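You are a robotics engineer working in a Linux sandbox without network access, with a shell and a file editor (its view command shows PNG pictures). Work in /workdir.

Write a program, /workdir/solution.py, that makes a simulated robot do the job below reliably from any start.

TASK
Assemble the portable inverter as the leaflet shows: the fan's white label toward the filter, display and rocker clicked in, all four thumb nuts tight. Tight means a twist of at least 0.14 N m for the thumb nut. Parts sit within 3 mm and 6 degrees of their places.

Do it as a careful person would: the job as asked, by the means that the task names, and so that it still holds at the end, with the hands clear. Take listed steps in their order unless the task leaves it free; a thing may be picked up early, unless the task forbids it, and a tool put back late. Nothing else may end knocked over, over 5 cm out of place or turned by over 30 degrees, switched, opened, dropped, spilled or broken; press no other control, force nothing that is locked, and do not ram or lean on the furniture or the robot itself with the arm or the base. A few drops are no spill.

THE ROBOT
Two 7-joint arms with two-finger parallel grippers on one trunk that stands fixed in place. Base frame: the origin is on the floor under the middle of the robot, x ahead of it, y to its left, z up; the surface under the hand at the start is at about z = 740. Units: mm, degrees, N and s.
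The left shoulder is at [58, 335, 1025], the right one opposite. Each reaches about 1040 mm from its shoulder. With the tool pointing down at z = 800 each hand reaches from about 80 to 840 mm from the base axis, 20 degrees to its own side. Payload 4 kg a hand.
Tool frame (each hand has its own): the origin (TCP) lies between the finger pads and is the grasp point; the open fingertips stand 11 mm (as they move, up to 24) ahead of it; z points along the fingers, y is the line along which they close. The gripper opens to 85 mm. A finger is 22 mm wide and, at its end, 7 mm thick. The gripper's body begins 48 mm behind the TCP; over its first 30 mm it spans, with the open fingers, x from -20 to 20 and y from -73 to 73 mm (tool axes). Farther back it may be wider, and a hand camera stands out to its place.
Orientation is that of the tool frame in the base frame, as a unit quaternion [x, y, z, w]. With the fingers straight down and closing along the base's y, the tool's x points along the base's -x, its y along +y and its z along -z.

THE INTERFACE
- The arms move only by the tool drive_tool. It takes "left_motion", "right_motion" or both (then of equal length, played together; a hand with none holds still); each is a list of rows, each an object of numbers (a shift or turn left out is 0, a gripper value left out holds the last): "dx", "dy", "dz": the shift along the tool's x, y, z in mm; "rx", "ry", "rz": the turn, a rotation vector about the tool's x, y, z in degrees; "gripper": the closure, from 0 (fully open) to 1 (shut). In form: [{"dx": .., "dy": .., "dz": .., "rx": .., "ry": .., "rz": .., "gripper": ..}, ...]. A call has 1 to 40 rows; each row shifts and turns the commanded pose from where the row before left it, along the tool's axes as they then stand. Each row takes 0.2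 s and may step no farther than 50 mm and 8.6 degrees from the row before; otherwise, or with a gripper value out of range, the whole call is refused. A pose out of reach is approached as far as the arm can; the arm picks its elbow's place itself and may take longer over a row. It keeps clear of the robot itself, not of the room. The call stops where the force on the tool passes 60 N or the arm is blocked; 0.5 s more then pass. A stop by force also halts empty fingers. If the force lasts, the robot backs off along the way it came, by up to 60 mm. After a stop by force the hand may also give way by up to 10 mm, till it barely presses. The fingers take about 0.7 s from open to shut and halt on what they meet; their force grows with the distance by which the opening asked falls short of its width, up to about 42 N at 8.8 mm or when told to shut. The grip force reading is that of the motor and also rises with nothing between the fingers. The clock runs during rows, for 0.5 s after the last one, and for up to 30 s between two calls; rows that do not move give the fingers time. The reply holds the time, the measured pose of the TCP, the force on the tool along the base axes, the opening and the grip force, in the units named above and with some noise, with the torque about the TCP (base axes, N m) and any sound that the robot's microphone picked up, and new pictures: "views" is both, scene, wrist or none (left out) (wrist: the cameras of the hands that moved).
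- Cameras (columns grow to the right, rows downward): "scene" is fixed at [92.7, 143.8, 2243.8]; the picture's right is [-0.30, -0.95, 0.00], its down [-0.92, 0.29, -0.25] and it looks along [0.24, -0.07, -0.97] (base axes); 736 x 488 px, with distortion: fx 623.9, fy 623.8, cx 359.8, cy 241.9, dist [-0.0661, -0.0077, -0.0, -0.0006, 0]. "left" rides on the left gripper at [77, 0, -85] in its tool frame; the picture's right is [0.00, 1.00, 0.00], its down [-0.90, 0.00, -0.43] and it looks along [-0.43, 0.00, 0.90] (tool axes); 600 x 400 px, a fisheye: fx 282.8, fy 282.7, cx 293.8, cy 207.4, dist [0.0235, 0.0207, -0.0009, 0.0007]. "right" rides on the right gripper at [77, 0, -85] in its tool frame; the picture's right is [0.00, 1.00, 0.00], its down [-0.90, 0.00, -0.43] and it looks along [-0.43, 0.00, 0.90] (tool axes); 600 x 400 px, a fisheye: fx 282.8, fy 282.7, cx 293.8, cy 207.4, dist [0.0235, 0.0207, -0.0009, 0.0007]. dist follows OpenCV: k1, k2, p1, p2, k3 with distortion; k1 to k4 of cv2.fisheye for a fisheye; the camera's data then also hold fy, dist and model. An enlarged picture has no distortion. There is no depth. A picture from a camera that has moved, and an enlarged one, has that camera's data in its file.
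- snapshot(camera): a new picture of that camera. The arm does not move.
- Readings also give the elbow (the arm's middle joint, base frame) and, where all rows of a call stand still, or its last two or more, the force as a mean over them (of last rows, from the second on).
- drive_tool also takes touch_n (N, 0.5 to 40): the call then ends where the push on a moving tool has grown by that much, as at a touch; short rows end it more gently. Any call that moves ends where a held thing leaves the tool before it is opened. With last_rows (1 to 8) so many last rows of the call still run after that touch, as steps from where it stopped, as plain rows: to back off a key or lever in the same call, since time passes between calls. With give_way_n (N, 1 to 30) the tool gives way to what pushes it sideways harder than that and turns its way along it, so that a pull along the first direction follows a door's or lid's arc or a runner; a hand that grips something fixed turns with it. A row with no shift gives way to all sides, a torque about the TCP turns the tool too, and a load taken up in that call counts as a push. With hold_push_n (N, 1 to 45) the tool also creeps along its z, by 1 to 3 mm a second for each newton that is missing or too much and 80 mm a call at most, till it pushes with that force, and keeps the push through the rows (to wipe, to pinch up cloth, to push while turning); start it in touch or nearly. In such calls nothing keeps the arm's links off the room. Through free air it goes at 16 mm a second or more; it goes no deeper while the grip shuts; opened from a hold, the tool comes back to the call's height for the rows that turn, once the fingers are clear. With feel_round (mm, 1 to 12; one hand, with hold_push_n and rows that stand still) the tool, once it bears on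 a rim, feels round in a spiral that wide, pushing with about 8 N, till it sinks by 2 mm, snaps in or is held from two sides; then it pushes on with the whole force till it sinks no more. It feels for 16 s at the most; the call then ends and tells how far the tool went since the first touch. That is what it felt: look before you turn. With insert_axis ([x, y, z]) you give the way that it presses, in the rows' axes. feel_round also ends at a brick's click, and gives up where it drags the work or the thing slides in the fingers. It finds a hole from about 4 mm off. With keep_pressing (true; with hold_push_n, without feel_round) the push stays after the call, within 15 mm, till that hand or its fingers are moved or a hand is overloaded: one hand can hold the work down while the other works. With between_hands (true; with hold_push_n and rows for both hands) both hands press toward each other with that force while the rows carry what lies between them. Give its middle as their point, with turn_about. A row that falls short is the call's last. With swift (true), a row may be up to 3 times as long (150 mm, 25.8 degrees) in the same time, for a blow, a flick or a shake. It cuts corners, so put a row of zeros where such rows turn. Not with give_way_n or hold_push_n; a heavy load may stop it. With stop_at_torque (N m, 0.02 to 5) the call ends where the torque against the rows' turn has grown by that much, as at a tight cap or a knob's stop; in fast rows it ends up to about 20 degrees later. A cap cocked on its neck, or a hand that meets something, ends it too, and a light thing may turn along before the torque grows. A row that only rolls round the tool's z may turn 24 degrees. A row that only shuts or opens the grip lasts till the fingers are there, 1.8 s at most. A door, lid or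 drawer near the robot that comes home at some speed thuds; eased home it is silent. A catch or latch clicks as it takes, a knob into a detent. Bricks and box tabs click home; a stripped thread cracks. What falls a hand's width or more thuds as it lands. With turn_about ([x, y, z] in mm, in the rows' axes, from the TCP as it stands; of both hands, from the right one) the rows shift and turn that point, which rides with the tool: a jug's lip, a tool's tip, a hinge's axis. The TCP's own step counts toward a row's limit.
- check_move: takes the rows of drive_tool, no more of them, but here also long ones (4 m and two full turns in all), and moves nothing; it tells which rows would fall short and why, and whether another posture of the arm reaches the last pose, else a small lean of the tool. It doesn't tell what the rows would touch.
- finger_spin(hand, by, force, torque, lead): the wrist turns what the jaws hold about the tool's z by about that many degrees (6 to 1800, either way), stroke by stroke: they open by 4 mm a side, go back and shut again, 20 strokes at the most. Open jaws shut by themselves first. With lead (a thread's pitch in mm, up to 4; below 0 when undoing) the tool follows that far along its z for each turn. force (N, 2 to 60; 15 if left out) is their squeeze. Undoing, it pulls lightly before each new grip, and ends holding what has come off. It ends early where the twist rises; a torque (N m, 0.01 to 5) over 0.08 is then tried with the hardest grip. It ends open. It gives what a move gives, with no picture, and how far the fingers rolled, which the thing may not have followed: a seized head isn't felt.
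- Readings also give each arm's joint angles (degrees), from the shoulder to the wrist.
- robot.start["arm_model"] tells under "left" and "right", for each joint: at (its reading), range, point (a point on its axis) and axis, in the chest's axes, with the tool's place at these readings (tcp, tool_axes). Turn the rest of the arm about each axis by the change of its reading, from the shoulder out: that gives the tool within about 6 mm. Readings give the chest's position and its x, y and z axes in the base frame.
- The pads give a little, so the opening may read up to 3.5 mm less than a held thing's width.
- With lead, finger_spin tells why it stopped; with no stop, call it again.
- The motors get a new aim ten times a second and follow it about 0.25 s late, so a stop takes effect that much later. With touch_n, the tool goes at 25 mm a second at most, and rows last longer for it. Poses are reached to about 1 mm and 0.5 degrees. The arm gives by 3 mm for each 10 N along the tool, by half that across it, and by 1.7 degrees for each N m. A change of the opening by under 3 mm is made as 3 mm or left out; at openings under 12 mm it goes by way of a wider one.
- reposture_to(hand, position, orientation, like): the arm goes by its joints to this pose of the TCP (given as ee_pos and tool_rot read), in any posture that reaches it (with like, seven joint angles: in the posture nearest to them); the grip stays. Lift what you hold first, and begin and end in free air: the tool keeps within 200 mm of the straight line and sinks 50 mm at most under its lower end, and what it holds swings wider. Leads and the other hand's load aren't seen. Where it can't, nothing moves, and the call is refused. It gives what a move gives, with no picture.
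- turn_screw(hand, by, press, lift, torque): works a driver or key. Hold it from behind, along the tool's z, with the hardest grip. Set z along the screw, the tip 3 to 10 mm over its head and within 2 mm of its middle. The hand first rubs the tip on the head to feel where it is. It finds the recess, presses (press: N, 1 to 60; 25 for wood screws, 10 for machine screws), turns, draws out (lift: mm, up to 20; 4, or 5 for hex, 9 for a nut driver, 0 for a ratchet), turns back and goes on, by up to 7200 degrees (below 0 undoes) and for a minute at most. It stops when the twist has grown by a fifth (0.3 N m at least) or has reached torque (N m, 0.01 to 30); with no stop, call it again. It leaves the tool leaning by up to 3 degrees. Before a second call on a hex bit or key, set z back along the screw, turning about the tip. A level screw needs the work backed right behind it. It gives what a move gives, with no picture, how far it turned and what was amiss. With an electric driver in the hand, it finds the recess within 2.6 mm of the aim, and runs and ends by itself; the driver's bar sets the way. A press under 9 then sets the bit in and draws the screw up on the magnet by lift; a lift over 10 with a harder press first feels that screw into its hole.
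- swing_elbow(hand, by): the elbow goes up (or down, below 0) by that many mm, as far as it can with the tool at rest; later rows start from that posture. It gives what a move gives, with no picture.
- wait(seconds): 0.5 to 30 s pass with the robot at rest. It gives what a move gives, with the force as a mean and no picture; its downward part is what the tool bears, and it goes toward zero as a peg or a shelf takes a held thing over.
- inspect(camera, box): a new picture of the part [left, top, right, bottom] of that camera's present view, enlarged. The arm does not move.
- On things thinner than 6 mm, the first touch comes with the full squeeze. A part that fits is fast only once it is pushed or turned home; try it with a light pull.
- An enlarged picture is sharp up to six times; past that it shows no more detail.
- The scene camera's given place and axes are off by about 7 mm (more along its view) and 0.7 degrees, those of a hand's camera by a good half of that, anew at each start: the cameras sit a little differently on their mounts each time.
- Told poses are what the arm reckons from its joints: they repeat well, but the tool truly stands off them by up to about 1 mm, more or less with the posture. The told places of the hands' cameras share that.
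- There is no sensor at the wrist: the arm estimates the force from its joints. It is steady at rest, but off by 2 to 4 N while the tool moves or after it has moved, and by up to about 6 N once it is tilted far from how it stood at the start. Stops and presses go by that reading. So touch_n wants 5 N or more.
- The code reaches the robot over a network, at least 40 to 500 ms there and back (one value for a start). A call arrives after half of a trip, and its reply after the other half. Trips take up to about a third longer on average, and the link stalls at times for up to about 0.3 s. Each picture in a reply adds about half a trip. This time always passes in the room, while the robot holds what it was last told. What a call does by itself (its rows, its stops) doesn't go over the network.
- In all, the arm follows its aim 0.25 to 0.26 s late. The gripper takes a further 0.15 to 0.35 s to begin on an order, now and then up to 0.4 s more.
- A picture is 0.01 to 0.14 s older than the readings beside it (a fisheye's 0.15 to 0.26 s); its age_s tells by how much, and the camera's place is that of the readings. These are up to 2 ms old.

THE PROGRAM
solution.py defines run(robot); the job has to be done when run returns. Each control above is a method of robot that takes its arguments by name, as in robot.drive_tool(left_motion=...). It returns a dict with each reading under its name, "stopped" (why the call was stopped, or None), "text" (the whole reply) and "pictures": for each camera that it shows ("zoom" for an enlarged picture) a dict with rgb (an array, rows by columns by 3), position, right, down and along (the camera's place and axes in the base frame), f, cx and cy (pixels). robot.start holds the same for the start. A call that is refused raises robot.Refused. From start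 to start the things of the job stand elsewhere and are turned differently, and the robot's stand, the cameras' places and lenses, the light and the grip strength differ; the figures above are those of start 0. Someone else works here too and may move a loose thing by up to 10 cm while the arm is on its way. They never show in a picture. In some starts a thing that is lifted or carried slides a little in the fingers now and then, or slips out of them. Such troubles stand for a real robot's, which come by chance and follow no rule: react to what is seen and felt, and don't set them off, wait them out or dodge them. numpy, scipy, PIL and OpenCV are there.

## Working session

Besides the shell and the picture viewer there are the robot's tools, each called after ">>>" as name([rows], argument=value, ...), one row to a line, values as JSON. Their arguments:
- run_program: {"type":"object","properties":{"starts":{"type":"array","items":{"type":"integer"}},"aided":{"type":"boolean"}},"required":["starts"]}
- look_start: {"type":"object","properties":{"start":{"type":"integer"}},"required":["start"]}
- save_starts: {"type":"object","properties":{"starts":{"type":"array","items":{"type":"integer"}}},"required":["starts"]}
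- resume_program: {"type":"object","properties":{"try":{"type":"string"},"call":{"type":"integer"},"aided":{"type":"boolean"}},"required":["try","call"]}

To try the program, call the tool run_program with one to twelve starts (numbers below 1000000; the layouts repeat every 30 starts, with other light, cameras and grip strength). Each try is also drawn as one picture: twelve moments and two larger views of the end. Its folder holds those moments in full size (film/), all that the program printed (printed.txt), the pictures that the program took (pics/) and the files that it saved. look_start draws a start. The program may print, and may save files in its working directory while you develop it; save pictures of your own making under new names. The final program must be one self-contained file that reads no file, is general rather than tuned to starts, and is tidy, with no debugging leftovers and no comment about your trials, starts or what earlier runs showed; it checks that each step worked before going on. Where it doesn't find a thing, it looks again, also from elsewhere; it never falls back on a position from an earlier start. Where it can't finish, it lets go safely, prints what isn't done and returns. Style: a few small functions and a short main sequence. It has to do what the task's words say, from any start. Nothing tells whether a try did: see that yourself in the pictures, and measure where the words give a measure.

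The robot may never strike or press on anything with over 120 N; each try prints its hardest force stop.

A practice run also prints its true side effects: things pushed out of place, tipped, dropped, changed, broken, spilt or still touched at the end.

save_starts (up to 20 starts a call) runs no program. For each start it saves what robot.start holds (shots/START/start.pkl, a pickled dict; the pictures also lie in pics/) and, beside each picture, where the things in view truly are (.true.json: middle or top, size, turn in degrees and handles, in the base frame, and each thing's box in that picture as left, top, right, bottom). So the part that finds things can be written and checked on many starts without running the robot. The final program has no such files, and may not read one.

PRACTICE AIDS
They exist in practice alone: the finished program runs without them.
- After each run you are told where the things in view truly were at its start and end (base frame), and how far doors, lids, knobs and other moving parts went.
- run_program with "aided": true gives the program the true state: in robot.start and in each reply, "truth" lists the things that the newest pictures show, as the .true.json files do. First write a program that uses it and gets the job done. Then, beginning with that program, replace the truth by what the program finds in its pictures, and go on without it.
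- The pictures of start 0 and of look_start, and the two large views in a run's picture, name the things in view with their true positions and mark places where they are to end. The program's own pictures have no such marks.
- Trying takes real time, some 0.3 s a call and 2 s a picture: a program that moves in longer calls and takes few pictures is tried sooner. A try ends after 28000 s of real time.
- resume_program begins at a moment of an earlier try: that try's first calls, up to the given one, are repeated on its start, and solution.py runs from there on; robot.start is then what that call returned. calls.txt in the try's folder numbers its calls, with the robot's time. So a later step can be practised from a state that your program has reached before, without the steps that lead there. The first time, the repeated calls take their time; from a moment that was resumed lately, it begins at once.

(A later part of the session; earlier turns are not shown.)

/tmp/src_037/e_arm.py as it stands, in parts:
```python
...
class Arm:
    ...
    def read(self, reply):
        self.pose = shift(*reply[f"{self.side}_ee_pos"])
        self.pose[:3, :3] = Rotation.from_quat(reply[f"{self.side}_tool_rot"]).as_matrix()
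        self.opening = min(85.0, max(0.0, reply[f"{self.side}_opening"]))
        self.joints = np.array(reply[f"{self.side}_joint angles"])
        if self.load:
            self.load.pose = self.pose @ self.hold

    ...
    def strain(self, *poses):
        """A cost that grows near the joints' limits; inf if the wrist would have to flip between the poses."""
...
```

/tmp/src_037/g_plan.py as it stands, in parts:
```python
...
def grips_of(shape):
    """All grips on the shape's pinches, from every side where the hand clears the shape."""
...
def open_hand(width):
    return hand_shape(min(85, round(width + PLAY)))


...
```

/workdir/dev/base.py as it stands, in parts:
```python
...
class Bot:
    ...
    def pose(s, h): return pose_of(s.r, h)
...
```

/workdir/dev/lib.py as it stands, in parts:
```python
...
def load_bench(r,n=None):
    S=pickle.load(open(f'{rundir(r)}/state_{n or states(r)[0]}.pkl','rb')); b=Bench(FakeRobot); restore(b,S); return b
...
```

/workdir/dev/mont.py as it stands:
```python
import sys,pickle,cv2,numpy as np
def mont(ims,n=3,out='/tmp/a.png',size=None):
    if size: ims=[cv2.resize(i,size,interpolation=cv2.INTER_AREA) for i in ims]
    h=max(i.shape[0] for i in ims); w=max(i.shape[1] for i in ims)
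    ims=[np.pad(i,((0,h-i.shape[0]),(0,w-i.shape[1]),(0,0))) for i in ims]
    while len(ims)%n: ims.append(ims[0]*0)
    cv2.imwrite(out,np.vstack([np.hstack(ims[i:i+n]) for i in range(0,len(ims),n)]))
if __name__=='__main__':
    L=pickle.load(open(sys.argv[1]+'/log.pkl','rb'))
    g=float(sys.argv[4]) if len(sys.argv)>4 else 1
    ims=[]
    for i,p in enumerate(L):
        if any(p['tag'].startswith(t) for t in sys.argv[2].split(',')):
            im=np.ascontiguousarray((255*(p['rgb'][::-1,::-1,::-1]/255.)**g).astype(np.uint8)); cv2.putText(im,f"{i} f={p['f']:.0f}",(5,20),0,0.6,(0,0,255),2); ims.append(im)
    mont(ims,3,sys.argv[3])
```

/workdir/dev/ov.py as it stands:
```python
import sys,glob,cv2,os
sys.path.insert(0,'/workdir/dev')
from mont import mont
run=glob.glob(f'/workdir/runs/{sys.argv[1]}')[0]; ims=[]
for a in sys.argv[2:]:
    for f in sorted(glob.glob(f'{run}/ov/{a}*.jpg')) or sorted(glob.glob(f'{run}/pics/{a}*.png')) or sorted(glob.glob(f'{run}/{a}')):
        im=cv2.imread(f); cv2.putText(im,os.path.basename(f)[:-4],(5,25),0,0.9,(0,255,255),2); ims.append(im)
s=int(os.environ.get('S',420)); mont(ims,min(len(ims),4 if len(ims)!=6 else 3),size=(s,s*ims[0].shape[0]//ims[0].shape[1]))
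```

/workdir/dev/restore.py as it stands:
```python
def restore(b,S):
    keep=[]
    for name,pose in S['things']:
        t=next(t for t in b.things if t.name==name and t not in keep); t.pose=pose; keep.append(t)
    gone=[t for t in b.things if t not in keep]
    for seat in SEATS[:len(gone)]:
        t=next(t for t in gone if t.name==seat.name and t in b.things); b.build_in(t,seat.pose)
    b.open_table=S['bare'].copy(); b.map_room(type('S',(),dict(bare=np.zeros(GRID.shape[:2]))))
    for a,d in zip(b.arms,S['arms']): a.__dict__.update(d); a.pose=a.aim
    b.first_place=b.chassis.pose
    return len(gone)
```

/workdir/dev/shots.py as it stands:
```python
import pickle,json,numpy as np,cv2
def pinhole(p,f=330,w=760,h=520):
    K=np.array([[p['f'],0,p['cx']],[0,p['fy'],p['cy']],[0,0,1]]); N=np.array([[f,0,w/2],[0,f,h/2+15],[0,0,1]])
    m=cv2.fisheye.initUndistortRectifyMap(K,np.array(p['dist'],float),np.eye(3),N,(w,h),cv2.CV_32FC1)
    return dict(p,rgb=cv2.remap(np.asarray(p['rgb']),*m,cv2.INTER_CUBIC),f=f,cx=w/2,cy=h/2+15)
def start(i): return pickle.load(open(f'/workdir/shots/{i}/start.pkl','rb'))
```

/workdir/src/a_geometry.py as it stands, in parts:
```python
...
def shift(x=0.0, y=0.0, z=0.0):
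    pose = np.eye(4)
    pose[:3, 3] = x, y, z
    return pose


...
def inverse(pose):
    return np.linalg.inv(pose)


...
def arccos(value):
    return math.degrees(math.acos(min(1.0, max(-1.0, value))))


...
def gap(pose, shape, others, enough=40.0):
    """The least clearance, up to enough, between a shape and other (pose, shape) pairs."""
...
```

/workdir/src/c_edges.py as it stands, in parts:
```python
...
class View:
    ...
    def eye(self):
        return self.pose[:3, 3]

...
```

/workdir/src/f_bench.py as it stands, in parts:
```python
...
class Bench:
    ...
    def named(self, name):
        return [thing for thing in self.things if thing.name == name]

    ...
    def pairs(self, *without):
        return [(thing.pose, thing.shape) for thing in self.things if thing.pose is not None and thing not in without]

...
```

View /tmp/a.png

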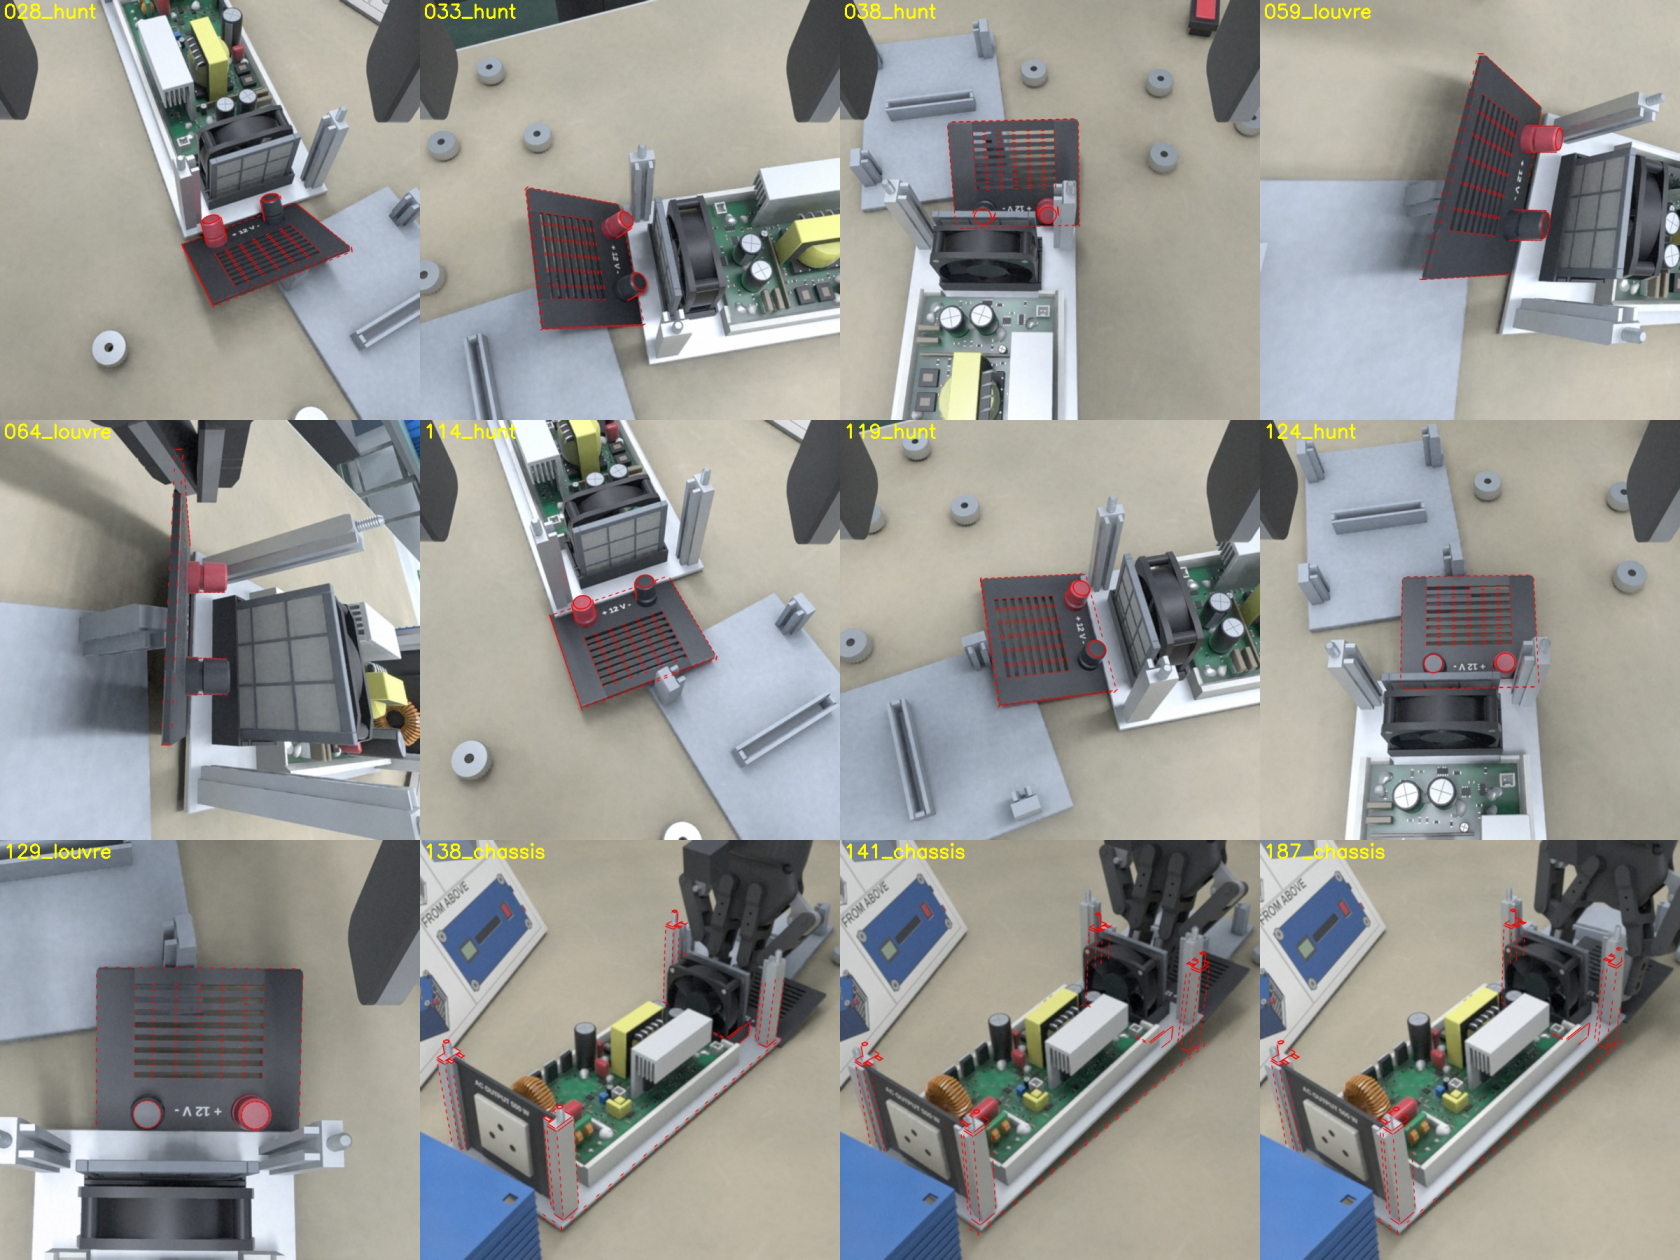

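```bash
cd /workdir && cat dev/lib.py; cat src/b_models.py; ls runs/040_start319/*.pkl; S=420 python dev/ov.py 040_start319 028 033 038 043 048 053 112 117
```

```text
import sys,glob,pickle,time,os,json
sys.path.insert(0,'/workdir/dev')
exec(compile(''.join(open(f).read() for f in sorted(glob.glob('/workdir/src/*.py'))),'/workdir/solution.py','exec'))
from mont import mont
from reach import truth
np.set_printoptions(precision=2,suppress=True,linewidth=200)
def P6(x): return shift(*x[:3])@turn(*x[3:])
def V6(T): return np.r_[T[:3,3],rotation_of(T)]
def overlay(view,items,g=0.7,others=()):
    im=np.ascontiguousarray((255*(view.image[...,::-1]/255)**g).astype('u1'))
    for k,(pose,shape) in enumerate(items):
        P,W=marks_from(view,shape,pose); s=visible_marks(view,shape,pose,others)
        a=view.project(P[s]); t=unit(view.project(P[s]+0.1*W[s])-a)
        for u,v in zip(a,t): cv2.line(im,tuple(((u-2.5*v)*16).astype(int)),tuple(((u+2.5*v)*16).astype(int)),[(0,0,255),(0,255,0),(255,0,255),(0,255,255)][k%4],1,cv2.LINE_AA,4)
    return np.ascontiguousarray(im[::-1,::-1])
NAMES={'inverter chassis':'chassis','board rail':'rail','tested circuit board':'board','case fan':'fan','air filter':'filter','louvred end plate':'louvre','outlet end plate':'outlet','inverter cover':'cover','thumb nut':'nut','display module':'display','power rocker':'rocker','plate stand':'stand'}
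from shots import start as shot_start
def unpickle(f):
    f=open(f,'rb'); out=[]
    while True:
        try: out.append(pickle.load(f))
        except EOFError: return out
def rundir(r): return glob.glob(f'/workdir/runs/{r}')[0]
def load_views(r,want=None):
    d=rundir(r); M=unpickle(d+'/views.pkl'); F=sorted(glob.glob(d+'/pics/*zoom.png'),key=lambda f:int(os.path.basename(f).split('_')[0])); V={}
    tint={m['side']:m['tint'] for m in M if m['tint'] is not None}; err={m['side']:m['err'] for m in M}
    st=glob.glob(d+'/state_*.pkl')
    if st:
        for h,a in zip(('right','left'),pickle.load(open(st[0],'rb'))['arms']): tint[h]=a['table_tint']; err[h]=a['mount_error']
    for m,f in zip(M,F[-len(M):]):
        if want and not want(m): continue
        v=View(dict(rgb=cv2.imread(f)[...,::-1],f=m['f'],cx=m['c'][0],cy=m['c'][1]),m['pose']@inverse(m['err'])@err[m['side']],tint.get(m['side']))
        if m['box'] not in PAD_BOXES: v.block(m['tool'],finger_shape(round(m['opening'])))
        v.m=m; V[m['n']]=v
    return V
def states(r): return sorted(int(f.split('_')[-1][:-4]) for f in glob.glob(rundir(r)+'/state_*.pkl'))
class FakeRobot: start=shot_start(0)
def load_bench(r,n=None):
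    S=pickle.load(open(f'{rundir(r)}/state_{n or states(r)[0]}.pkl','rb')); b=Bench(FakeRobot); restore(b,S); return b
exec(open('/workdir/dev/restore.py').read())
exec(open('/workdir/dev/meas.py').read())
# ---------------------------------------------------------------- the parts and the hand

STUD_X, STUD_Y = 119.38, 49.66
FLOOR_Z = 5.7  # top of the chassis' base plate
HALF_TURN = [np.eye(4), turn(z=180)]
QUARTER_TURNS = [shift(z=30) @ turn(x=angle) @ shift(z=-30) for angle in (0, 90, 180, 270)]  # of the fan and the filter


@dataclass
class Pinch:
    """Pads close along an axis on a point, and their tips pass that point by the depth."""
    point: tuple
    axis: int
    width: float
    depth: float
    cost: float = 0.0


def stud_shape():
    """What shows of a stud above the cover."""
    shape = Shape(0.3)
    shape.rod((0, 0, 1), (0, 0, 6), 2.47)
    shape.ring((0, 0, 8), 1.4)
    return shape


def chassis_shape():
    shape = Shape(3)
    shape.box(span(131), span(55.76), (2.44, FLOOR_Z), "pale")
    shape.solid(span(128), span(53), (0, 2.44))
    for a, b in itertools.product(SIDES, SIDES):
        post = a * 112.34, a * 126.44
        shape.box(post, (b * 45.16, b * 53.17), (FLOOR_Z, 80))
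        shape.solid(post, (b * 46, b * 52.46), (80, 82))
        shape.frame(post, (b * 46, b * 52.46), 82)
        for outer, inner, top in ((114.33, 117.85, 116.45), (124.43, 120.93, 122.32)):
            shape.solid((a * outer, a * inner), (b * 40.62, b * 45.16), (FLOOR_Z, 82))
            shape.frame((a * outer, a * top), (b * 40.62, b * 45.16), 82)
            shape.frame(a * outer, b * 40.62, (FLOOR_Z, 76))
        shape.rod((a * STUD_X, b * STUD_Y, 82), (a * STUD_X, b * STUD_Y, 91), 2.47)
        shape.ring((a * STUD_X, b * STUD_Y, 92), 1.4)
        shape.pinches.append(Pinch((a * STUD_X, b * 49, 74), 0, 14.1, 10))
        peg = a * 60.19 - 8.03, b * 36.62
        shape.rod((*peg, FLOOR_Z), (*peg, 10.6), 2.47)
        shape.ring((*peg, 12.63), 1.21)
    shape.frame((83.51, 117.15), span(32.85), (FLOOR_Z, 19.7))
    shape.frame((85.82, 106.84), span(30.61), FLOOR_Z)
    shape.frame((85.05, 107.49), span(31.3), 19.7)
    for xs in ((83.51, 85.4), (107.2, 109.6), (115.3, 117.15)):
        shape.solid(xs, span(32.85), (FLOOR_Z, 19.7), "dark")
    for b in SIDES:
        shape.solid((83.51, 117.15), (b * 31, b * 32.85), (FLOOR_Z, 19.7), "dark")
    return shape


def rail_shape():
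    shape = Shape(1.5, "pale")
    shape.box(span(88.2), span(8.1), (0, 7.78))
    shape.solid(span(88.2), (2.56, 8.1), (0, 13))
    shape.solid(span(88.2), (4.49, 8.1), (0, 17.75))
    shape.frame(span(88.2), (4.49, 8.1), 17.75)
    shape.frame(span(84.6), 2.56, 7.78)
    for a in SIDES:
        for z in (0, 7.78):
            shape.frame(span(2.83, a * 60.17), span(2.83, -2.53), z)
        shape.solid((a * 84.6, a * 88.2), span(8.1), (0, 13))
        shape.solid((a * 86.41, a * 88.2), span(8.1), (0, 17.75))
        shape.frame((a * 86.41, a * 88.2), (-8.1, 2.56), 17.75)
        shape.frame(a * 88.2, span(8.1), (7.78, 17.75))
    shape.pinches = [Pinch((x, 0, 6), 1, 16.2, 4, abs(x) / 8) for x in (0, 25, -25, 50, -50)]
    shape.pinches += [Pinch((x, 3, 8.9), 2, 17.75, 4, abs(x) / 8) for x in (0, 50, -50)]
    shape.rests += [turn(x=-90), turn(x=90), turn(x=180)]
    return shape


def fan_shape():
    shape = Shape(2.5, "dark")
    corner = [(30, 20.1), (28.1, 27.6), (27.6, 28.1), (20.1, 30)]
    for x in (10, 6.46, -6.46, -10):
        shape.outline([apply(way, (x, y, 30 + z)) for way in QUARTER_TURNS for y, z in corner])
    for a, (y, z) in itertools.product(SIDES, corner[::3] + corner[1:2]):
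        shape.solid((a * 6.46, a * 10), span(y), span(z, 30))
    shape.solid(span(9), span(27), span(27, 30))
    shape.solid((9, 10.4), span(7), span(7, 30), "label")
    shape.solid((-9, -10.1), span(7), span(7, 30), "black")
    shape.ring((10.5, 0, 30), 10.6, 0)
    for a, b in itertools.product(SIDES, SIDES):
        shape.ring((-10, 25 * a, 30 + 25 * b), 1.74, 0)
    shape.pinches = [Pinch((0, 0, 52), 0, 20, 8), Pinch((-1, 0, 42), 1, 60, 8, 2)]
    shape.rests += [turn(y=90), turn(y=-90)]
    shape.symmetries, shape.twins = QUARTER_TURNS, [turn(z=180)]
    return shape


def filter_shape():
    shape = Shape(2, "mesh")
    shape.box(span(1.9), span(30), (0, 60))
    for a in SIDES:
        shape.frame(a * 1.9, span(26), span(26, 30))
        for bar in (-9, 9):
            shape.frame(a * 1.9, span(0.9, bar), span(26, 30))
            shape.frame(a * 1.9, span(26), span(0.9, 30 + bar))
    shape.pinches = [Pinch((0, 0, 56), 0, 3.8, 3), Pinch((0, 0, 25), 1, 60, 1, 10), Pinch((0, 0, 12), 1, 60, 1, 14)]
    shape.symmetries = [way @ other for way in HALF_TURN for other in QUARTER_TURNS]
    shape.rests = [turn(y=90)]
    return shape


def board_shape():
    shape = Shape(2)
    shape.box(span(84), span(41), (2.53, 4.13), "green")
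    shape.solid(span(78), span(30), (0, 2.53))
    shape.box((0.58, 44.48), (-4.07, 10.05), (12, 47.8), "yellow")
    shape.solid((6, 39), (-11, 17), (4, 38))
    shape.box((-10.93, 55.04), (-41.04, -19.26), (28.1, 48), "pale")
    shape.solid((-10.93, 55.04), (-24, -19.26), (4, 28.1))
    shape.box((-78.74, -54.29), (-14.35, -4.68), (5, 25.2), "red")
    shape.solid((-80, -60), (-3, 31), (4, 39))
    for x, y, top, radius in ((-4, 31.06, 39.1, 6.8), (65.7, 17.5, 30, 5.9), (67.2, 0, 30, 5.9)):
        shape.ring((x, y, top), radius)
        shape.rod((x, y, 5), (x, y, top), radius + 1)
    shape.pinches = [Pinch((14, -15.5, 44), 1, 51.1, 4.5)]
    return shape


def plate_shape():
    shape = Shape(1.5, "dark")
    shape.box(span(1.25), span(44.6), (0, 75.8))
    shape.rocks = True
    for y in (0, 22, -22):
        shape.pinches += [Pinch((0, y, 69), 0, 2.5, 7, abs(y) / 4), Pinch((0, y, 37.9), 2, 75.8, 4, 1 + abs(y) / 20)]
    shape.pinches += [Pinch((0, b * 38, 34), 0, 2.5, 6, 1) for b in SIDES] + [Pinch((0, 0, 6), 0, 2.5, 6, 1)]
    return shape


def outlet_shape():
    shape = plate_shape()
    shape.box((-4.9, -1.25), span(22.9), (14, 58.4), "label")
    shape.box((1.25, 10.6), span(18.44), (19.2, 55.3))
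    for y, z in ((0, 44.7), (9.55, 32.6), (-9.55, 32.6)):
        shape.ring((-4.9, y, z), 2.6, 0)
    shape.rests = [turn(y=90), turn(y=-90)]
    return shape


def louvre_shape():
    shape = plate_shape()
    for b, colour in ((1, "dark"), (-1, "red")):
        shape.rod((1.25, b * 22.08, 62.3), (19.3, b * 22.08, 62.3), 7.08, colour)
        shape.ring((19.36, b * 22.08, 62.3), 5.6, 0)
    shape.spacing = 12
    for a, slit in itertools.product(SIDES, range(8)):
        shape.frame(a * 1.25, span(28), span(1.24, 8.39 + 5.42 * slit))
    shape.pinches += [Pinch((12.5, 0, 62.3), 1, 58.3, 7)] + [Pinch((0, b * 37, 67), 0, 2.5, 7, 8) for b in SIDES]
    shape.pinches += [Pinch((12.5, b * 22.08, 62.3), axis, 14.1, 7, 3) for b in SIDES for axis in (1, 2)]
    shape.rests = [turn(y=-90), turn(y=74)]
    return shape


def cover_shape():
    shape = Shape(1.5, "blue")
    for xs, ys in (((-131.3, -100.58), span(14)), ((-59.93, 70.41), span(14)), ((90, 131.3), span(14)),
                   (span(131.3), (13.31, 55.9)), (span(131.3), (-13.31, -55.9))):
        shape.solid(xs, ys, (75.44, 77.44))
    shape.frame(span(131.3), span(55.9), 77.44)
    shape.frame((-100.58, -59.93), span(13.31), 77.44)
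    shape.frame((70.41, 90), span(13.31), 77.44)
    for b in SIDES:
        shape.box(span(131.3), (b * 53.93, b * 55.9), (0, 77.4))
        shape.box((b * 36.9, b * 47.5), span(6.8), (77.44, 98), "dark")
        for a in SIDES:
            shape.frame(span(3.13, a * 119.33), span(3.13, b * 49.63), 77.44)
    shape.box(span(47.7), span(7.8), (98, 108), "dark")
    shape.pinches = [Pinch((0, 0, 103), 1, 15.6, 11)]
    return shape


def module_shape(bezel, body, face, top, bezel_colour, colour):
    """The display or the rocker: a body under a bezel, with a coloured face."""
    shape = Shape(0.7, bezel_colour)
    shape.box(span(bezel), span(15.9), (11.2, 18.95))
    shape.box(span(body), span(13), (2, 11.2), "shade")
    shape.solid(span(body - 1), span(12), (0, 2))
    shape.solid(span(face[0]), span(face[1]), (18, top), colour)
    shape.frame(span(face[0]), span(face[1]), (19.1, top) if top > 20 else top)
    shape.pinches = [Pinch((0, 0, 15), 1, 31.8, 2.3), Pinch((0, 0, 15), 0, 2 * bezel, 2.3)]
    shape.symmetries = HALF_TURN
    shape.rests += [turn(x=180), turn(x=90), turn(y=90)]
    shape.rocks = True
    return shape


def nut_shape():
    shape = Shape(0.4, "pale")
    for x, y in ((10.3, 4), (7.8, 7.8), (4, 10.3)):
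        shape.solid(span(x), span(y), (3, 12.9))
    shape.solid(span(5), span(5), (0, 3))
    shape.solid(span(1.3), span(1.3), (0, 13), "shade")
    for z, radius in ((13, 10.25), (13, 2.82), (0, 6.05), (0, 3.48)):
        shape.ring((0, 0, z), radius)
    shape.line((0, 0, 4), (0, 0, 11), 11.06)
    shape.line((0, 0, 4), (0, 0, 11), -11.06)
    shape.pinches = [Pinch((0, 0, 7), 1, 22, 4)]
    shape.symmetries = [turn(z=yaw) for yaw in range(0, 360, 30)]
    shape.rests += [turn(x=90), turn(x=180)]
    shape.twins, shape.round = [shift(z=13) @ turn(x=180)], True
    return shape


def stand_shape():
    shape = Shape(4)
    shape.box(span(80.1), span(55.9), (0, 7), "grey")
    for a, b in itertools.product(SIDES, SIDES):
        shape.box(span(7, a * 55.1), (b * 46, b * 53.1), (7, 37))
        for c in SIDES:
            shape.solid((a * 55.1 + c * 1.6, a * 55.1 + c * 5), (b * 40.56, b * 46), (7, 37))
    shape.box(span(5.38), span(33.8), (7, 20.9))
    return shape


def tip_z(opening):
    """How far the fingertips stand ahead of the TCP."""
    return math.sqrt(57.5 ** 2 - (opening / 2 - 5.6) ** 2) - 33.2


@functools.cache
def finger_shape(opening):
    shape, inner, tip = Shape(0.5), opening / 2, tip_z(opening)
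    for b in SIDES:
        shape.solid(span(11), (b * inner, b * (inner + 7.2)), (tip - 37.5, tip))
        shape.solid(span(7.5), (b * inner, b * (inner + 14)), (tip - 38, tip - 6))
        shape.solid(span(20), (b * inner, b * (inner + 33)), (tip - 58, tip - 37))
    shape.solid(span(20), span(max(50, inner + 31)), (-95, tip - 58))
    shape.solid(span(20), span(69), (-100, -52))
    return shape


@functools.cache
def hand_shape(opening):
    """Fingers, body, cameras and wrist, the latter with some room around them."""
    shape = copy.copy(finger_shape(opening))
    shape.solid(span(41), span(41), (-150, -58))
    shape.solid((-57, 70), span(20), (-120, -74))
    shape.solid((60, 106), span(21), (-116, -70))
    shape.solid((-48, 87), span(52), (-200, -130))
    shape.solid(span(50), span(50), (-360, -150))
    return shape


def pad_shape():
    """The lines that a hand's camera sees on its own open fingers."""
    shape = Shape(1.5)
    for b in SIDES:
        shape.solid(span(11), (b * 42.75, b * 49.4), (-26.45, 5))
        shape.frame(-11, b * 42.75, (-18, 5))
        for y in (42.75, 44.35, 49.4):
            shape.frame(11, b * y, (-26.45, 5))
    shape.spacing = 0.3
    for b in SIDES:
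        shape.frame(11, (b * 44.35, b * 49.4), -26.45)
        shape.frame(10, (b * 43.25, b * 48.9), 9.1)
    return shape


runs/040_start319/fetch_169.pkl
runs/040_start319/fetch_252.pkl
runs/040_start319/fetch_84.pkl
runs/040_start319/hunt_108.pkl
runs/040_start319/hunt_193.pkl
runs/040_start319/hunt_23.pkl
runs/040_start319/state_169.pkl
runs/040_start319/state_252.pkl
runs/040_start319/state_84.pkl
runs/040_start319/views.pkl
```

View /tmp/a.png

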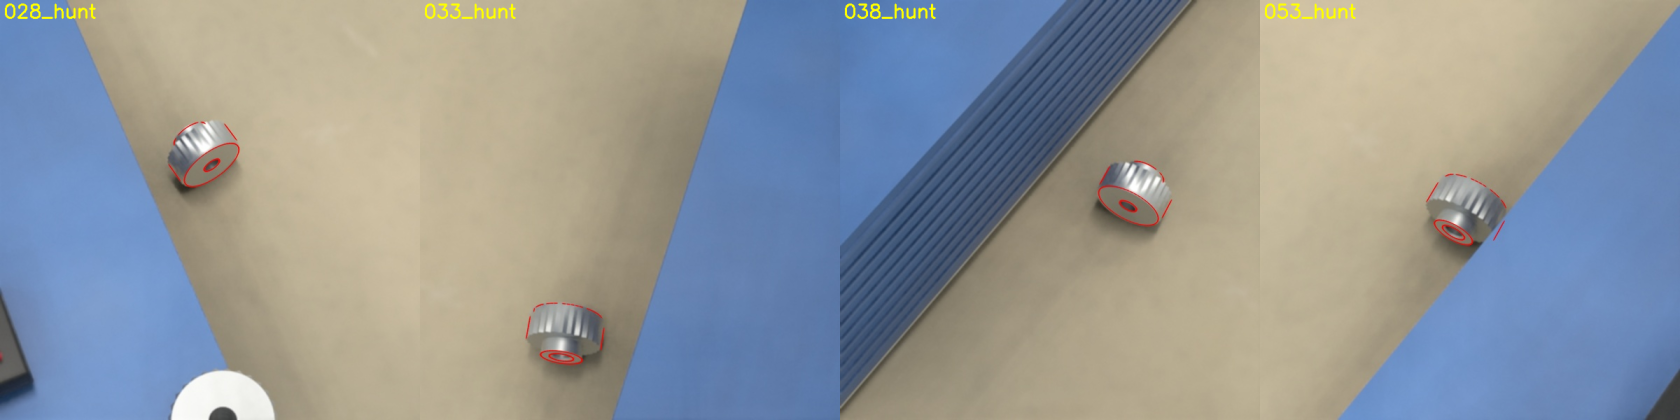

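```bash
cd /workdir && export OMP_NUM_THREADS=1 OPENBLAS_NUM_THREADS=1; cat > /tmp/t5.py <<'X'
exec(open('/workdir/dev/lib.py').read())
b=load_bench('040_start319',84); t=b.named('nut')[0]
print(t.pose, inverse(b.chassis.pose)@t.pose)
for arm in b.arms:
  for g in grips_of(t.shape):
    T=t.pose@g.pose; tilt=arccos(-T[2,2])
    if tilt>62: continue
    hand=open_hand(g.width)
    st=arm.strain(T,shift(z=35)@T)
    gt=gap(T,hand,[(np.eye(4),b.table)]); gc=gap(T,hand,b.pairs(t)); gr=gap(T,hand,b.room)
    if gt>0.3 and gc>-6: print(arm.side,'tilt %.0f'%tilt,T[:3,2],T[:3,0],'st %.1f'%st,'%.1f %.1f %.1f'%(gt,gc,gr))
X
python /tmp/t5.py | head -70; grep "check nut" runs/040_start319/log.txt | sort -k6 -t' ' | awk '{print $NF, $0}' | sort -rn | head
```

```text
[[  0.98  -0.17   0.05 711.2 ]
 [  0.05  -0.01  -1.   -71.92]
 [  0.17   0.99   0.   750.93]
 [  0.     0.     0.     1.  ]] [[-0.17  0.03  0.99  9.79]
 [ 0.97 -0.16  0.17 83.62]
 [ 0.17  0.99  0.   10.93]
 [ 0.    0.    0.    1.  ]]
0.62    check nut [710. -77. 750.] 0.62
0.51    check nut [711. -82. 750.] 0.51
0.51    check nut [ 810. -251.  750.] 0.51
0.49    check nut [712. -79. 751.] 0.49
0.49    check nut [712. -79. 751.] 0.49
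0.49    check nut [712. -79. 751.] 0.49
0.49    check nut [712. -79. 751.] 0.49
0.49    check nut [712. -79. 751.] 0.49
0.49    check nut [712. -79. 751.] 0.49
0.49    check nut [712. -79. 751.] 0.49
```

```bash
cd /workdir && cat dev/ed.py; cp -r src /tmp/src_040; cat src/c_edges.py; cat dev/plan.sh; cat dev/t_plan.py 2>/dev/null | head -60
```

```text
def sub(f,*pairs):
    import glob
    f=f if '/' in f else glob.glob('/workdir/src/'+f+'*')[0]; s=open(f).read()
    for a,b in zip(pairs[::2],pairs[1::2]):
        assert a in s,(f,a); s=s.replace(a,b)
    open(f,'w').write(s)
def cut(f,a,b,new):
    import glob
    f=f if '/' in f else glob.glob('/workdir/src/'+f+'*')[0]; s=open(f).read()
    i=s.index(a); j=s.index(b,i+1) if b else len(s); open(f,'w').write(s[:i]+new+s[j:])

# ---------------------------------------------------------------- fitting shapes to pictures

def camera_pose(picture):
    pose = np.eye(4)
    pose[:3] = np.stack([picture[key] for key in ("right", "down", "along", "position")], 1)
    return pose


def sample(image, pixels, outside=0):
    flat = np.asarray(pixels, np.float32).reshape(-1, 2)
    padded = np.pad(flat, ((0, 1024 - len(flat) % 1024), (0, 0))).reshape(-1, 1024, 2)
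    values = cv2.remap(image, padded, None, cv2.INTER_LINEAR, borderValue=outside)
    return values.reshape(-1, *image.shape[2:])[:len(flat)].reshape(pixels.shape[:-1] + image.shape[2:])


class View:
    """An enlarged picture, with its camera's pose and the tints that the table has in it."""

    def __init__(self, picture, pose, table_tint=None):
        self.focal, self.centre = picture["f"], np.array([picture["cx"], picture["cy"]])
        self.pose, self.table_tint = pose, table_tint
        self.shade = 0.0  # by how much the hand's shadow may darken what it shows
        self.image = cv2.GaussianBlur(np.asarray(picture["rgb"], np.float32), (0, 0), 0.7)
        slopes = np.linalg.norm(self.image[::4, 2:] - self.image[::4, :-2], axis=2) / 2
        self.grain = max(1.5, 2.2 * float(np.percentile(slopes, 40)))
        self.open = np.pad(np.ones_like(self.image[4:-4, 4:-4, 0]), 4)

    def block(self, pose, shape):
        """Marks what the shape hides as out of sight."""
        for corners in apply(pose, shape.corners).reshape(-1, 8, 3):
            if ((corners - self.eye) @ self.pose[:3, 2]).min() > 1:
                cv2.fillConvexPoly(self.open, cv2.convexHull(self.project(corners).astype(np.int32)), 0)

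    @property
    def eye(self):
        return self.pose[:3, 3]

    def tints(self):
        """Brightness, red against blue, and green against both, as logarithms."""
        mix = np.float32([[1 / 3, 1 / 3, 1 / 3], [1, 0, -1], [-0.5, 1, -0.5]])
        return np.log(cv2.GaussianBlur(self.image, (0, 0), 0.8) + 6) @ mix.T

    def distances(self):
        """For eight directions, quarter pixels to the nearest edge that runs that way."""
        dx, dy = cv2.Sobel(self.image, -1, 1, 0), cv2.Sobel(self.image, -1, 0, 1)
        edges = cv2.Canny(dx.astype(np.int16), dy.astype(np.int16), 7 * self.grain, 12 * self.grain, L2gradient=True) > 0
        doubled = np.angle(np.sum((dy[edges] - 1j * dx[edges]) ** 2, axis=1))
        maps = np.ones((8, *edges.shape), np.uint8)
        for sector, blank in enumerate(maps):
            blank[edges] = np.cos(doubled - sector * np.pi / 4) < 0.77
            blank[:] = np.minimum(4 * cv2.distanceTransform(blank, cv2.DIST_L2, 3), 255)
        return maps

    def project(self, points):
        local = (points - self.eye) @ self.pose[:3, :3]
        return self.centre + self.focal * local[..., :2] / np.maximum(local[..., 2:], 1)

    def sees(self, points, others=()):
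        seen = sample(self.open, self.project(points)) > 0.99
        for pose, shape in others:
            seen[seen] = ~hidden(points[seen], self.eye, pose, shape, 0.5)
        return seen


def marks_from(view, shape, pose):
    """Places and directions of the shape's marks, round outlines as this view has them."""
    points, ways = apply(pose, shape.marks[:, :3]), shape.marks[:, 3:6] @ pose[:3, :3].T
    return points + shape.marks[:, 9:] * unit(np.cross(ways, points - view.eye)), ways


def visible_marks(view, shape, pose, others=()):
    points, ways = marks_from(view, shape, pose)
    sights, normals = unit(points - view.eye), shape.marks[:, 6:9] @ pose[:3, :3].T
    end_on = np.abs((sights * ways).sum(1)) > 0.97
    edge_on = np.abs((sights * normals).sum(1)) < 0.25 * normals.any(1)
    seen = view.sees(points, others) & ~end_on & ~edge_on
    seen[seen] = ~hidden(points[seen], view.eye, pose, shape, -0.05)
    return seen


def scan_across(view, points, ways, reach):
    """Slope of the picture across each mark, and pixels across it per mm that it moves."""
    pixels = view.project(points)
    along = unit(view.project(points + 0.1 * ways) - pixels)
    across = along[:, ::-1] * [-1, 1]
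    grid = pixels[:, None] + np.arange(-reach - 1, reach + 2)[:, None] * across[:, None]
    limit = np.array(view.image.shape[1::-1]) - 1
    colours = sum(sample(view.image, np.clip(grid + k * along[:, None], 0, limit)) for k in (-3, -1, 1, 3)) / 4
    slopes = np.linalg.norm(colours[:, 2:] - colours[:, :-2], axis=2) / (2 * view.grain)
    gains = np.stack([((view.project(points + 0.1 * axis) - pixels) * across).sum(1) / 0.1 for axis in np.eye(3)], 1)
    return slopes, gains


def scan(views, shape, pose, pivot, reach, others):
    """Slopes across all marks in sight, and how the six freedoms of the pivot move the marks."""
    slopes, gains = [], []
    for view in views:
        points, ways = marks_from(view, shape, pose)
        seen = visible_marks(view, shape, pose, others)
        slope, gain = scan_across(view, points[seen], ways[seen], reach)
        gain, levers = gain @ pivot[:3, :3], apply(inverse(pivot), points[seen])
        slopes.append(slope)
        gains.append(np.hstack([gain, np.radians(np.cross(levers, gain))]))
    return np.vstack(slopes), np.vstack(gains)


def nearest_edges(slopes, spread):
    """For each mark, the offset in pixels of the likeliest edge and how clear that edge is."""
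    left, middle, right = slopes[:, :-2], slopes[:, 1:-1], slopes[:, 2:]
    clear = np.where((middle >= left) & (middle > right), middle ** 2 / (1 + middle ** 2), 0)
    offsets = np.arange(middle.shape[1]) - middle.shape[1] // 2 + np.clip(
        (right - left) / (2 * np.maximum(2 * middle - left - right, 1e-6)), -0.5, 0.5)
    best = (clear * middle ** 0.25 * np.exp(-0.5 * (offsets / spread) ** 2)).argmax(1)
    rows = np.arange(len(best))
    return offsets[rows, best], clear[rows, best]


def moved(pose, pivot, step):
    return pivot @ shift(*step[:3]) @ turn(*step[3:]) @ inverse(pivot) @ pose


def middle_of(shape, pose):
    return shift(*apply(pose, shape.middle))


@dataclass
class Fit:
    pose: np.ndarray
    support: float  # share of the marks in sight that lie on an edge of the picture

    def __gt__(self, other):
        return self.support > other.support


def refine(views, shape, pose, spans, others, pivot, step):
    """Draws the shape from that step onto the nearest edges, and weakly back to the pose."""
    loose = np.flatnonzero(spans)
    pull = np.diag((3 / np.take(spans, loose)) ** 2)
    for spread in (4, 3, 2, 1.5, 1, 1):
        slopes, gains = scan(views, shape, moved(pose, pivot, step), pivot @ shift(*step[:3]), int(2 * spread) + 2, others)
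        if len(slopes) < 12:
            return Fit(pose, 0.0)
        offsets, clear = nearest_edges(slopes, spread)
        gains, change = gains[:, loose], np.zeros(len(loose))
        for _ in range(4):
            weighted = gains.T * clear ** 2 / (1 + ((offsets - gains @ change) / (0.7 * spread)) ** 2) ** 2
            change = np.linalg.solve(weighted @ gains + pull + 0.3 * np.eye(len(loose)), weighted @ offsets - pull @ step[loose])
        step = step + change @ np.eye(6)[loose]
    hits = clear * np.exp(-0.5 * ((offsets - gains @ change) / 1.2) ** 2)
    return Fit(moved(pose, pivot, step), float(hits.sum() / (len(hits) + 5)))


def edge_distances(view, points, ways):
    """For marks at many poses, the pixels to the nearest edge that runs their way."""
    pixels = view.project(points)
    along = view.project(points + ways) - pixels
    sector = np.rint(np.arctan2(along[..., 1], along[..., 0]) * (8 / np.pi)).astype(int) % 8
    column, row = np.clip(pixels + 0.5, 0, np.array(view.open.shape[::-1]) - 1).astype(int).transpose(2, 0, 1)
    return view.distances[sector, row, column] / np.float32(4)


def snap(views, shape, pose, spans, others, pivot):
    """The step within the spans that puts most marks on edges."""
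    random, sights = np.random.default_rng(0), []
    for view in views:
        chosen = random.permutation(np.flatnonzero(visible_marks(view, shape, pose, others)))[:180 // len(views)]
        points, ways = marks_from(view, shape, pose)
        sights.append((view, apply(inverse(pivot), points[chosen]), ways[chosen] @ pivot[:3, :3]))
    reach = max(view.focal / math.dist(view.eye, pivot[:3, 3]) for view in views) * (
        max(spans[:3]) + math.radians(max(spans[3:])) * shape.radius / 2)
    slides = np.hstack([pose[:3, :3].T @ pivot[:3, :3], np.zeros((3, 3))]) * spans  # long edges leave these ways loose
    steps = random.uniform(-1, 1, (2500, 6)) * spans
    steps[0] = 0
    for blur in np.geomspace(max(reach / 7, 2), 1.2, 7):
        turns = Rotation.from_rotvec(-steps[:, 3:], degrees=True).as_matrix() @ pivot[:3, :3].T
        distances = np.hstack([edge_distances(view, points @ turns + apply(pivot, steps[:, None, :3]), ways @ turns)
                               for view, points, ways in sights])
        best = steps[np.argsort(-np.sum(1 / (1 + distances / blur), axis=1), kind="stable")[:30]]
        nudged = np.repeat(best, 20, 0) + random.normal(size=(600, 6)) * spans * 0.7 * blur / reach
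        slid = best[random.integers(5, size=150)] + random.uniform(-1, 1, (150, 1)) * np.tile(slides, (50, 1))
        steps = np.clip(np.vstack([best, nudged, slid]), -np.array(spans), spans)
    return steps[0]


def fit(views, shape, pose, spans, others=(), pivot=None):
    """Finds the shape within spans of shifts along and turns about a pivot's axes."""
    if pivot is None:  # its middle, with level axes unless it may shift alike in all ways
        pivot = pose @ shift(*shape.middle) if spans[0] == spans[2] else middle_of(shape, pose)
    task = views, shape, pose, spans, others, pivot
    near, far = refine(*task, np.zeros(6)), refine(*task, snap(*task))
    found = far if far.support > near.support + 0.015 else near
    spin = heading(found.pose[:3, 0] @ pose[:3, :3]) * shape.round
    return Fit(found.pose @ turn(z=-spin), found.support)


def flat(mm, degrees):
    return mm, mm, 0, 0, 0, degrees


def free(mm, degrees):
    return mm, mm, mm, degrees, degrees, degrees


def mount_error(pad_views, tool, views, shape, guess):
    """How a hand's camera is off its told place, judged by the pads and by a thing on the table."""
    def freed(some_views, some_shape, pose):
        return refine(some_views, some_shape, pose, free(99, 99), (), middle_of(some_shape, pose), np.zeros(6))

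    def pose_of(values):
        return shift(*values[:3]) @ turn(*values[3:6])

    def miss(view, error, marks, true_pose, seen_pose):
        told_pose = view.pose @ inverse(view.pose @ error) @ true_pose
        return (view.project(apply(told_pose, marks)) - view.project(apply(seen_pose, marks))).ravel() / view.focal

    def misses(values):
        error, pose = pose_of(values), guess @ shift(*values[6:8]) @ turn(z=values[8])
        return np.hstack([miss(pad_views[0], error, pads.marks[:, :3], tool, seen_pads.pose) / 2,
                          *(miss(view, error, shape.marks[::8, :3], pose, found.pose) for view, found in zip(views, seen))])

    pads, pads_pose = pad_shape(), tool
    for mm in (13, 6, 3):
        pads_pose = fit(pad_views, pads, pads_pose, (mm, mm, 13, 0, 0, 1.5)).pose
    seen_pads = freed(pad_views, pads, pads_pose)
    seen = [freed([view], shape, fit([view], shape, guess, (20, 20, 10, 0, 0, 3)).pose) for view in views]
    result = optimize.least_squares(misses, np.zeros(9))
    mount_error.info=[round(f.support,2) for f in [seen_pads,*seen]],np.round(result.fun.std()*1000,2)  #DEV
    if min(found.support for found in [seen_pads, *seen]) < 0.25 or result.fun.std() > 0.002:
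        raise Trouble("the camera's place is not clear")
    return pose_of(result.x)


cd /workdir; export OMP_NUM_THREADS=1 OPENBLAS_NUM_THREADS=1; (python dev/t_plan.py '?[0-4]' > /tmp/p1 2>&1 & python dev/t_plan.py '?[5-9]' > /tmp/p2 2>&1; wait)
cat /tmp/p1 /tmp/p2 | python -c "
import sys,re
s=sys.stdin.read(); s=re.sub(r'( +!! \w+ unreachable row[^\n]*\n)+',' UNREACH',s)
s=re.sub(r'  [a-z]+ \[[lr] w\d+ t(0|15) e\d+ > t(0|15) e\d+ j-?\d+\](?=  |The)','',s); s=re.sub(r' [je]-?\d+','',s)
s=re.sub(r'(nut|display|rocker) \[\w w\d+ t\d+ > t\d+\] \[\w w\d+ t(0|15) > t(0|15)\]',lambda m:m[1][0].upper()+'R',s); print(re.sub(' +',' ',s).replace('The inverter is assembled.',' OK'))" | cut -c1-300
# offline kinematic run of the whole job from a run's first state: python dev/t_plan.py RUN...
exec(open('/workdir/dev/lib.py').read())
import traceback
class Fake:
    start=shot_start(0)
    class Refused(Exception): pass
    def __init__(s): s.t=0
    def bind(s,b): s.b=b; s.A={a.side:a for a in b.arms}; s.P={a.side:a.aim for a in b.arms}; s.O={h:85 for h in s.A}; s.J={a.side:a.joints for a in b.arms}; s.W={h:0 for h in s.A}
    def reply(s,**k):
        r=dict(stopped=None,text='',heard='snap')
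        for h in s.A: r.update({h+'_ee_pos':s.P[h][:3,3],h+'_tool_rot':Rotation.from_matrix(s.P[h][:3,:3]).as_quat(),h+'_opening':s.O[h],h+'_joint angles':s.J[h]})
        return r|k
    def drive_tool(s,**k):
        h='left' if 'left_motion' in k else 'right'; a=s.A[h]; worst=9
        for r in k[h+'_motion']:
            s.t+=0.2
            if 'gripper' in r: s.O[h]=max(s.W[h],85*(1-r['gripper'])); s.W[h]=0; s.t+=1
            p=s.P[h]@shift(*[r.get(x,0) for x in('dx','dy','dz')])@turn(*[r.get(x,0) for x in('rx','ry','rz')])
            j=a.posture(p)
            if j is None: print(f'   !! {h} unreachable row',p[:3,3],[f.name for f in traceback.extract_stack()[3:-3]])
            else: s.J[h]=j
            s.P[h]=p
            worst=min(worst,gap(p,hand_shape(round(s.O[h])),s.b.pairs(a.load,s.b.other(a).load,CUR[0])+s.b.room+s.b.other(a).bodies()[:1]))
        if worst<0: print(f'   !! {h} hand gap {worst:.1f}',[f.name for f in traceback.extract_stack()[3:-3]])
        s.t+=0.8; return s.reply()
    def reposture_to(s,hand,position,orientation,like):
        s.P[hand]=shift(*position); s.P[hand][:3,:3]=Rotation.from_quat(orientation).as_matrix(); s.t+=1+np.abs(np.array(like)-s.J[hand]).max()/20; s.J[hand]=np.array(like); return s.reply()
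    def finger_spin(s,hand,**k): return s.reply(stopped='torque asked',**{'fingers rolled':2})
    def wait(s,seconds): s.t+=1.3; return s.reply()
CUR=[None]
Arm.view=lambda arm,*a,**k:arm.call('wait',seconds=0.5) and None
Bench.refit=lambda *a,**k:None
Bench.survey=lambda b:print('   survey')
side_view=lambda *a:[]; check_label=lambda *a:None; visible_marks=lambda *a:np.zeros(1); fit=lambda v,s,p,*a:Fit(p,1.0)
def seat_error(b,arm,thing,place):
    arm.open_to(60); h=thing.pose[2,3]-(b.chassis.pose@place)[2,3]
    if thing.name=='nut' or getattr(thing,'looked',0): return 0,0
    thing.looked=1; return 0,max(h,3*(thing.name in('display','rocker')))
_c=close_on
def close_on(thing,hold):
    arm,grip=hold.arm,hold.grip
    if abs(hold.lean)>8: print(' LEAN',hold.lean,apply(grip.pose,(0,0,17)).round(),grip.pose[:3,2],round(hold.cost),end='')
    arm.robot.W[arm.side]=grip.width; CUR[0]=thing; print(f' [{arm.side[0]} w{grip.width:.0f} t{arccos(-arm.pose[2,2]):.0f} e{arm.joints[3]:.0f}',end=''); _c(thing,hold)
_l=let_go
def let_go(arm): print(f' > t{arccos(-arm.pose[2,2]):.0f} e{arm.joints[3]:.0f} j{arm.joints[6]:.0f}{" air" if arm.pose[2,3]>930 else ""}]',end=''); _l(arm)
_m=mount
def mount(b,seat):
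    t=time.process_time(); print(' ',seat.name,end=''); _m(b,seat); t=time.process_time()-t; print(f' ({t:.0f}s)' if t>4 else '',end='')
_B=Bench
_p=persist
def persist(b,step,tries=1): return _p(b,step,1)
for r in sys.argv[1:] or ['*']:
  for d in sorted(glob.glob(f'/workdir/dev/states/L{r}.pkl')):
    R=Fake(); b=_B(R); restore(b,pickle.load(open(d,'rb'))); R.bind(b); Bench=lambda robot:b
    for a in b.arms: b.choose_parking(a)
    print(d[-7:-4],end=''); run(R)
```

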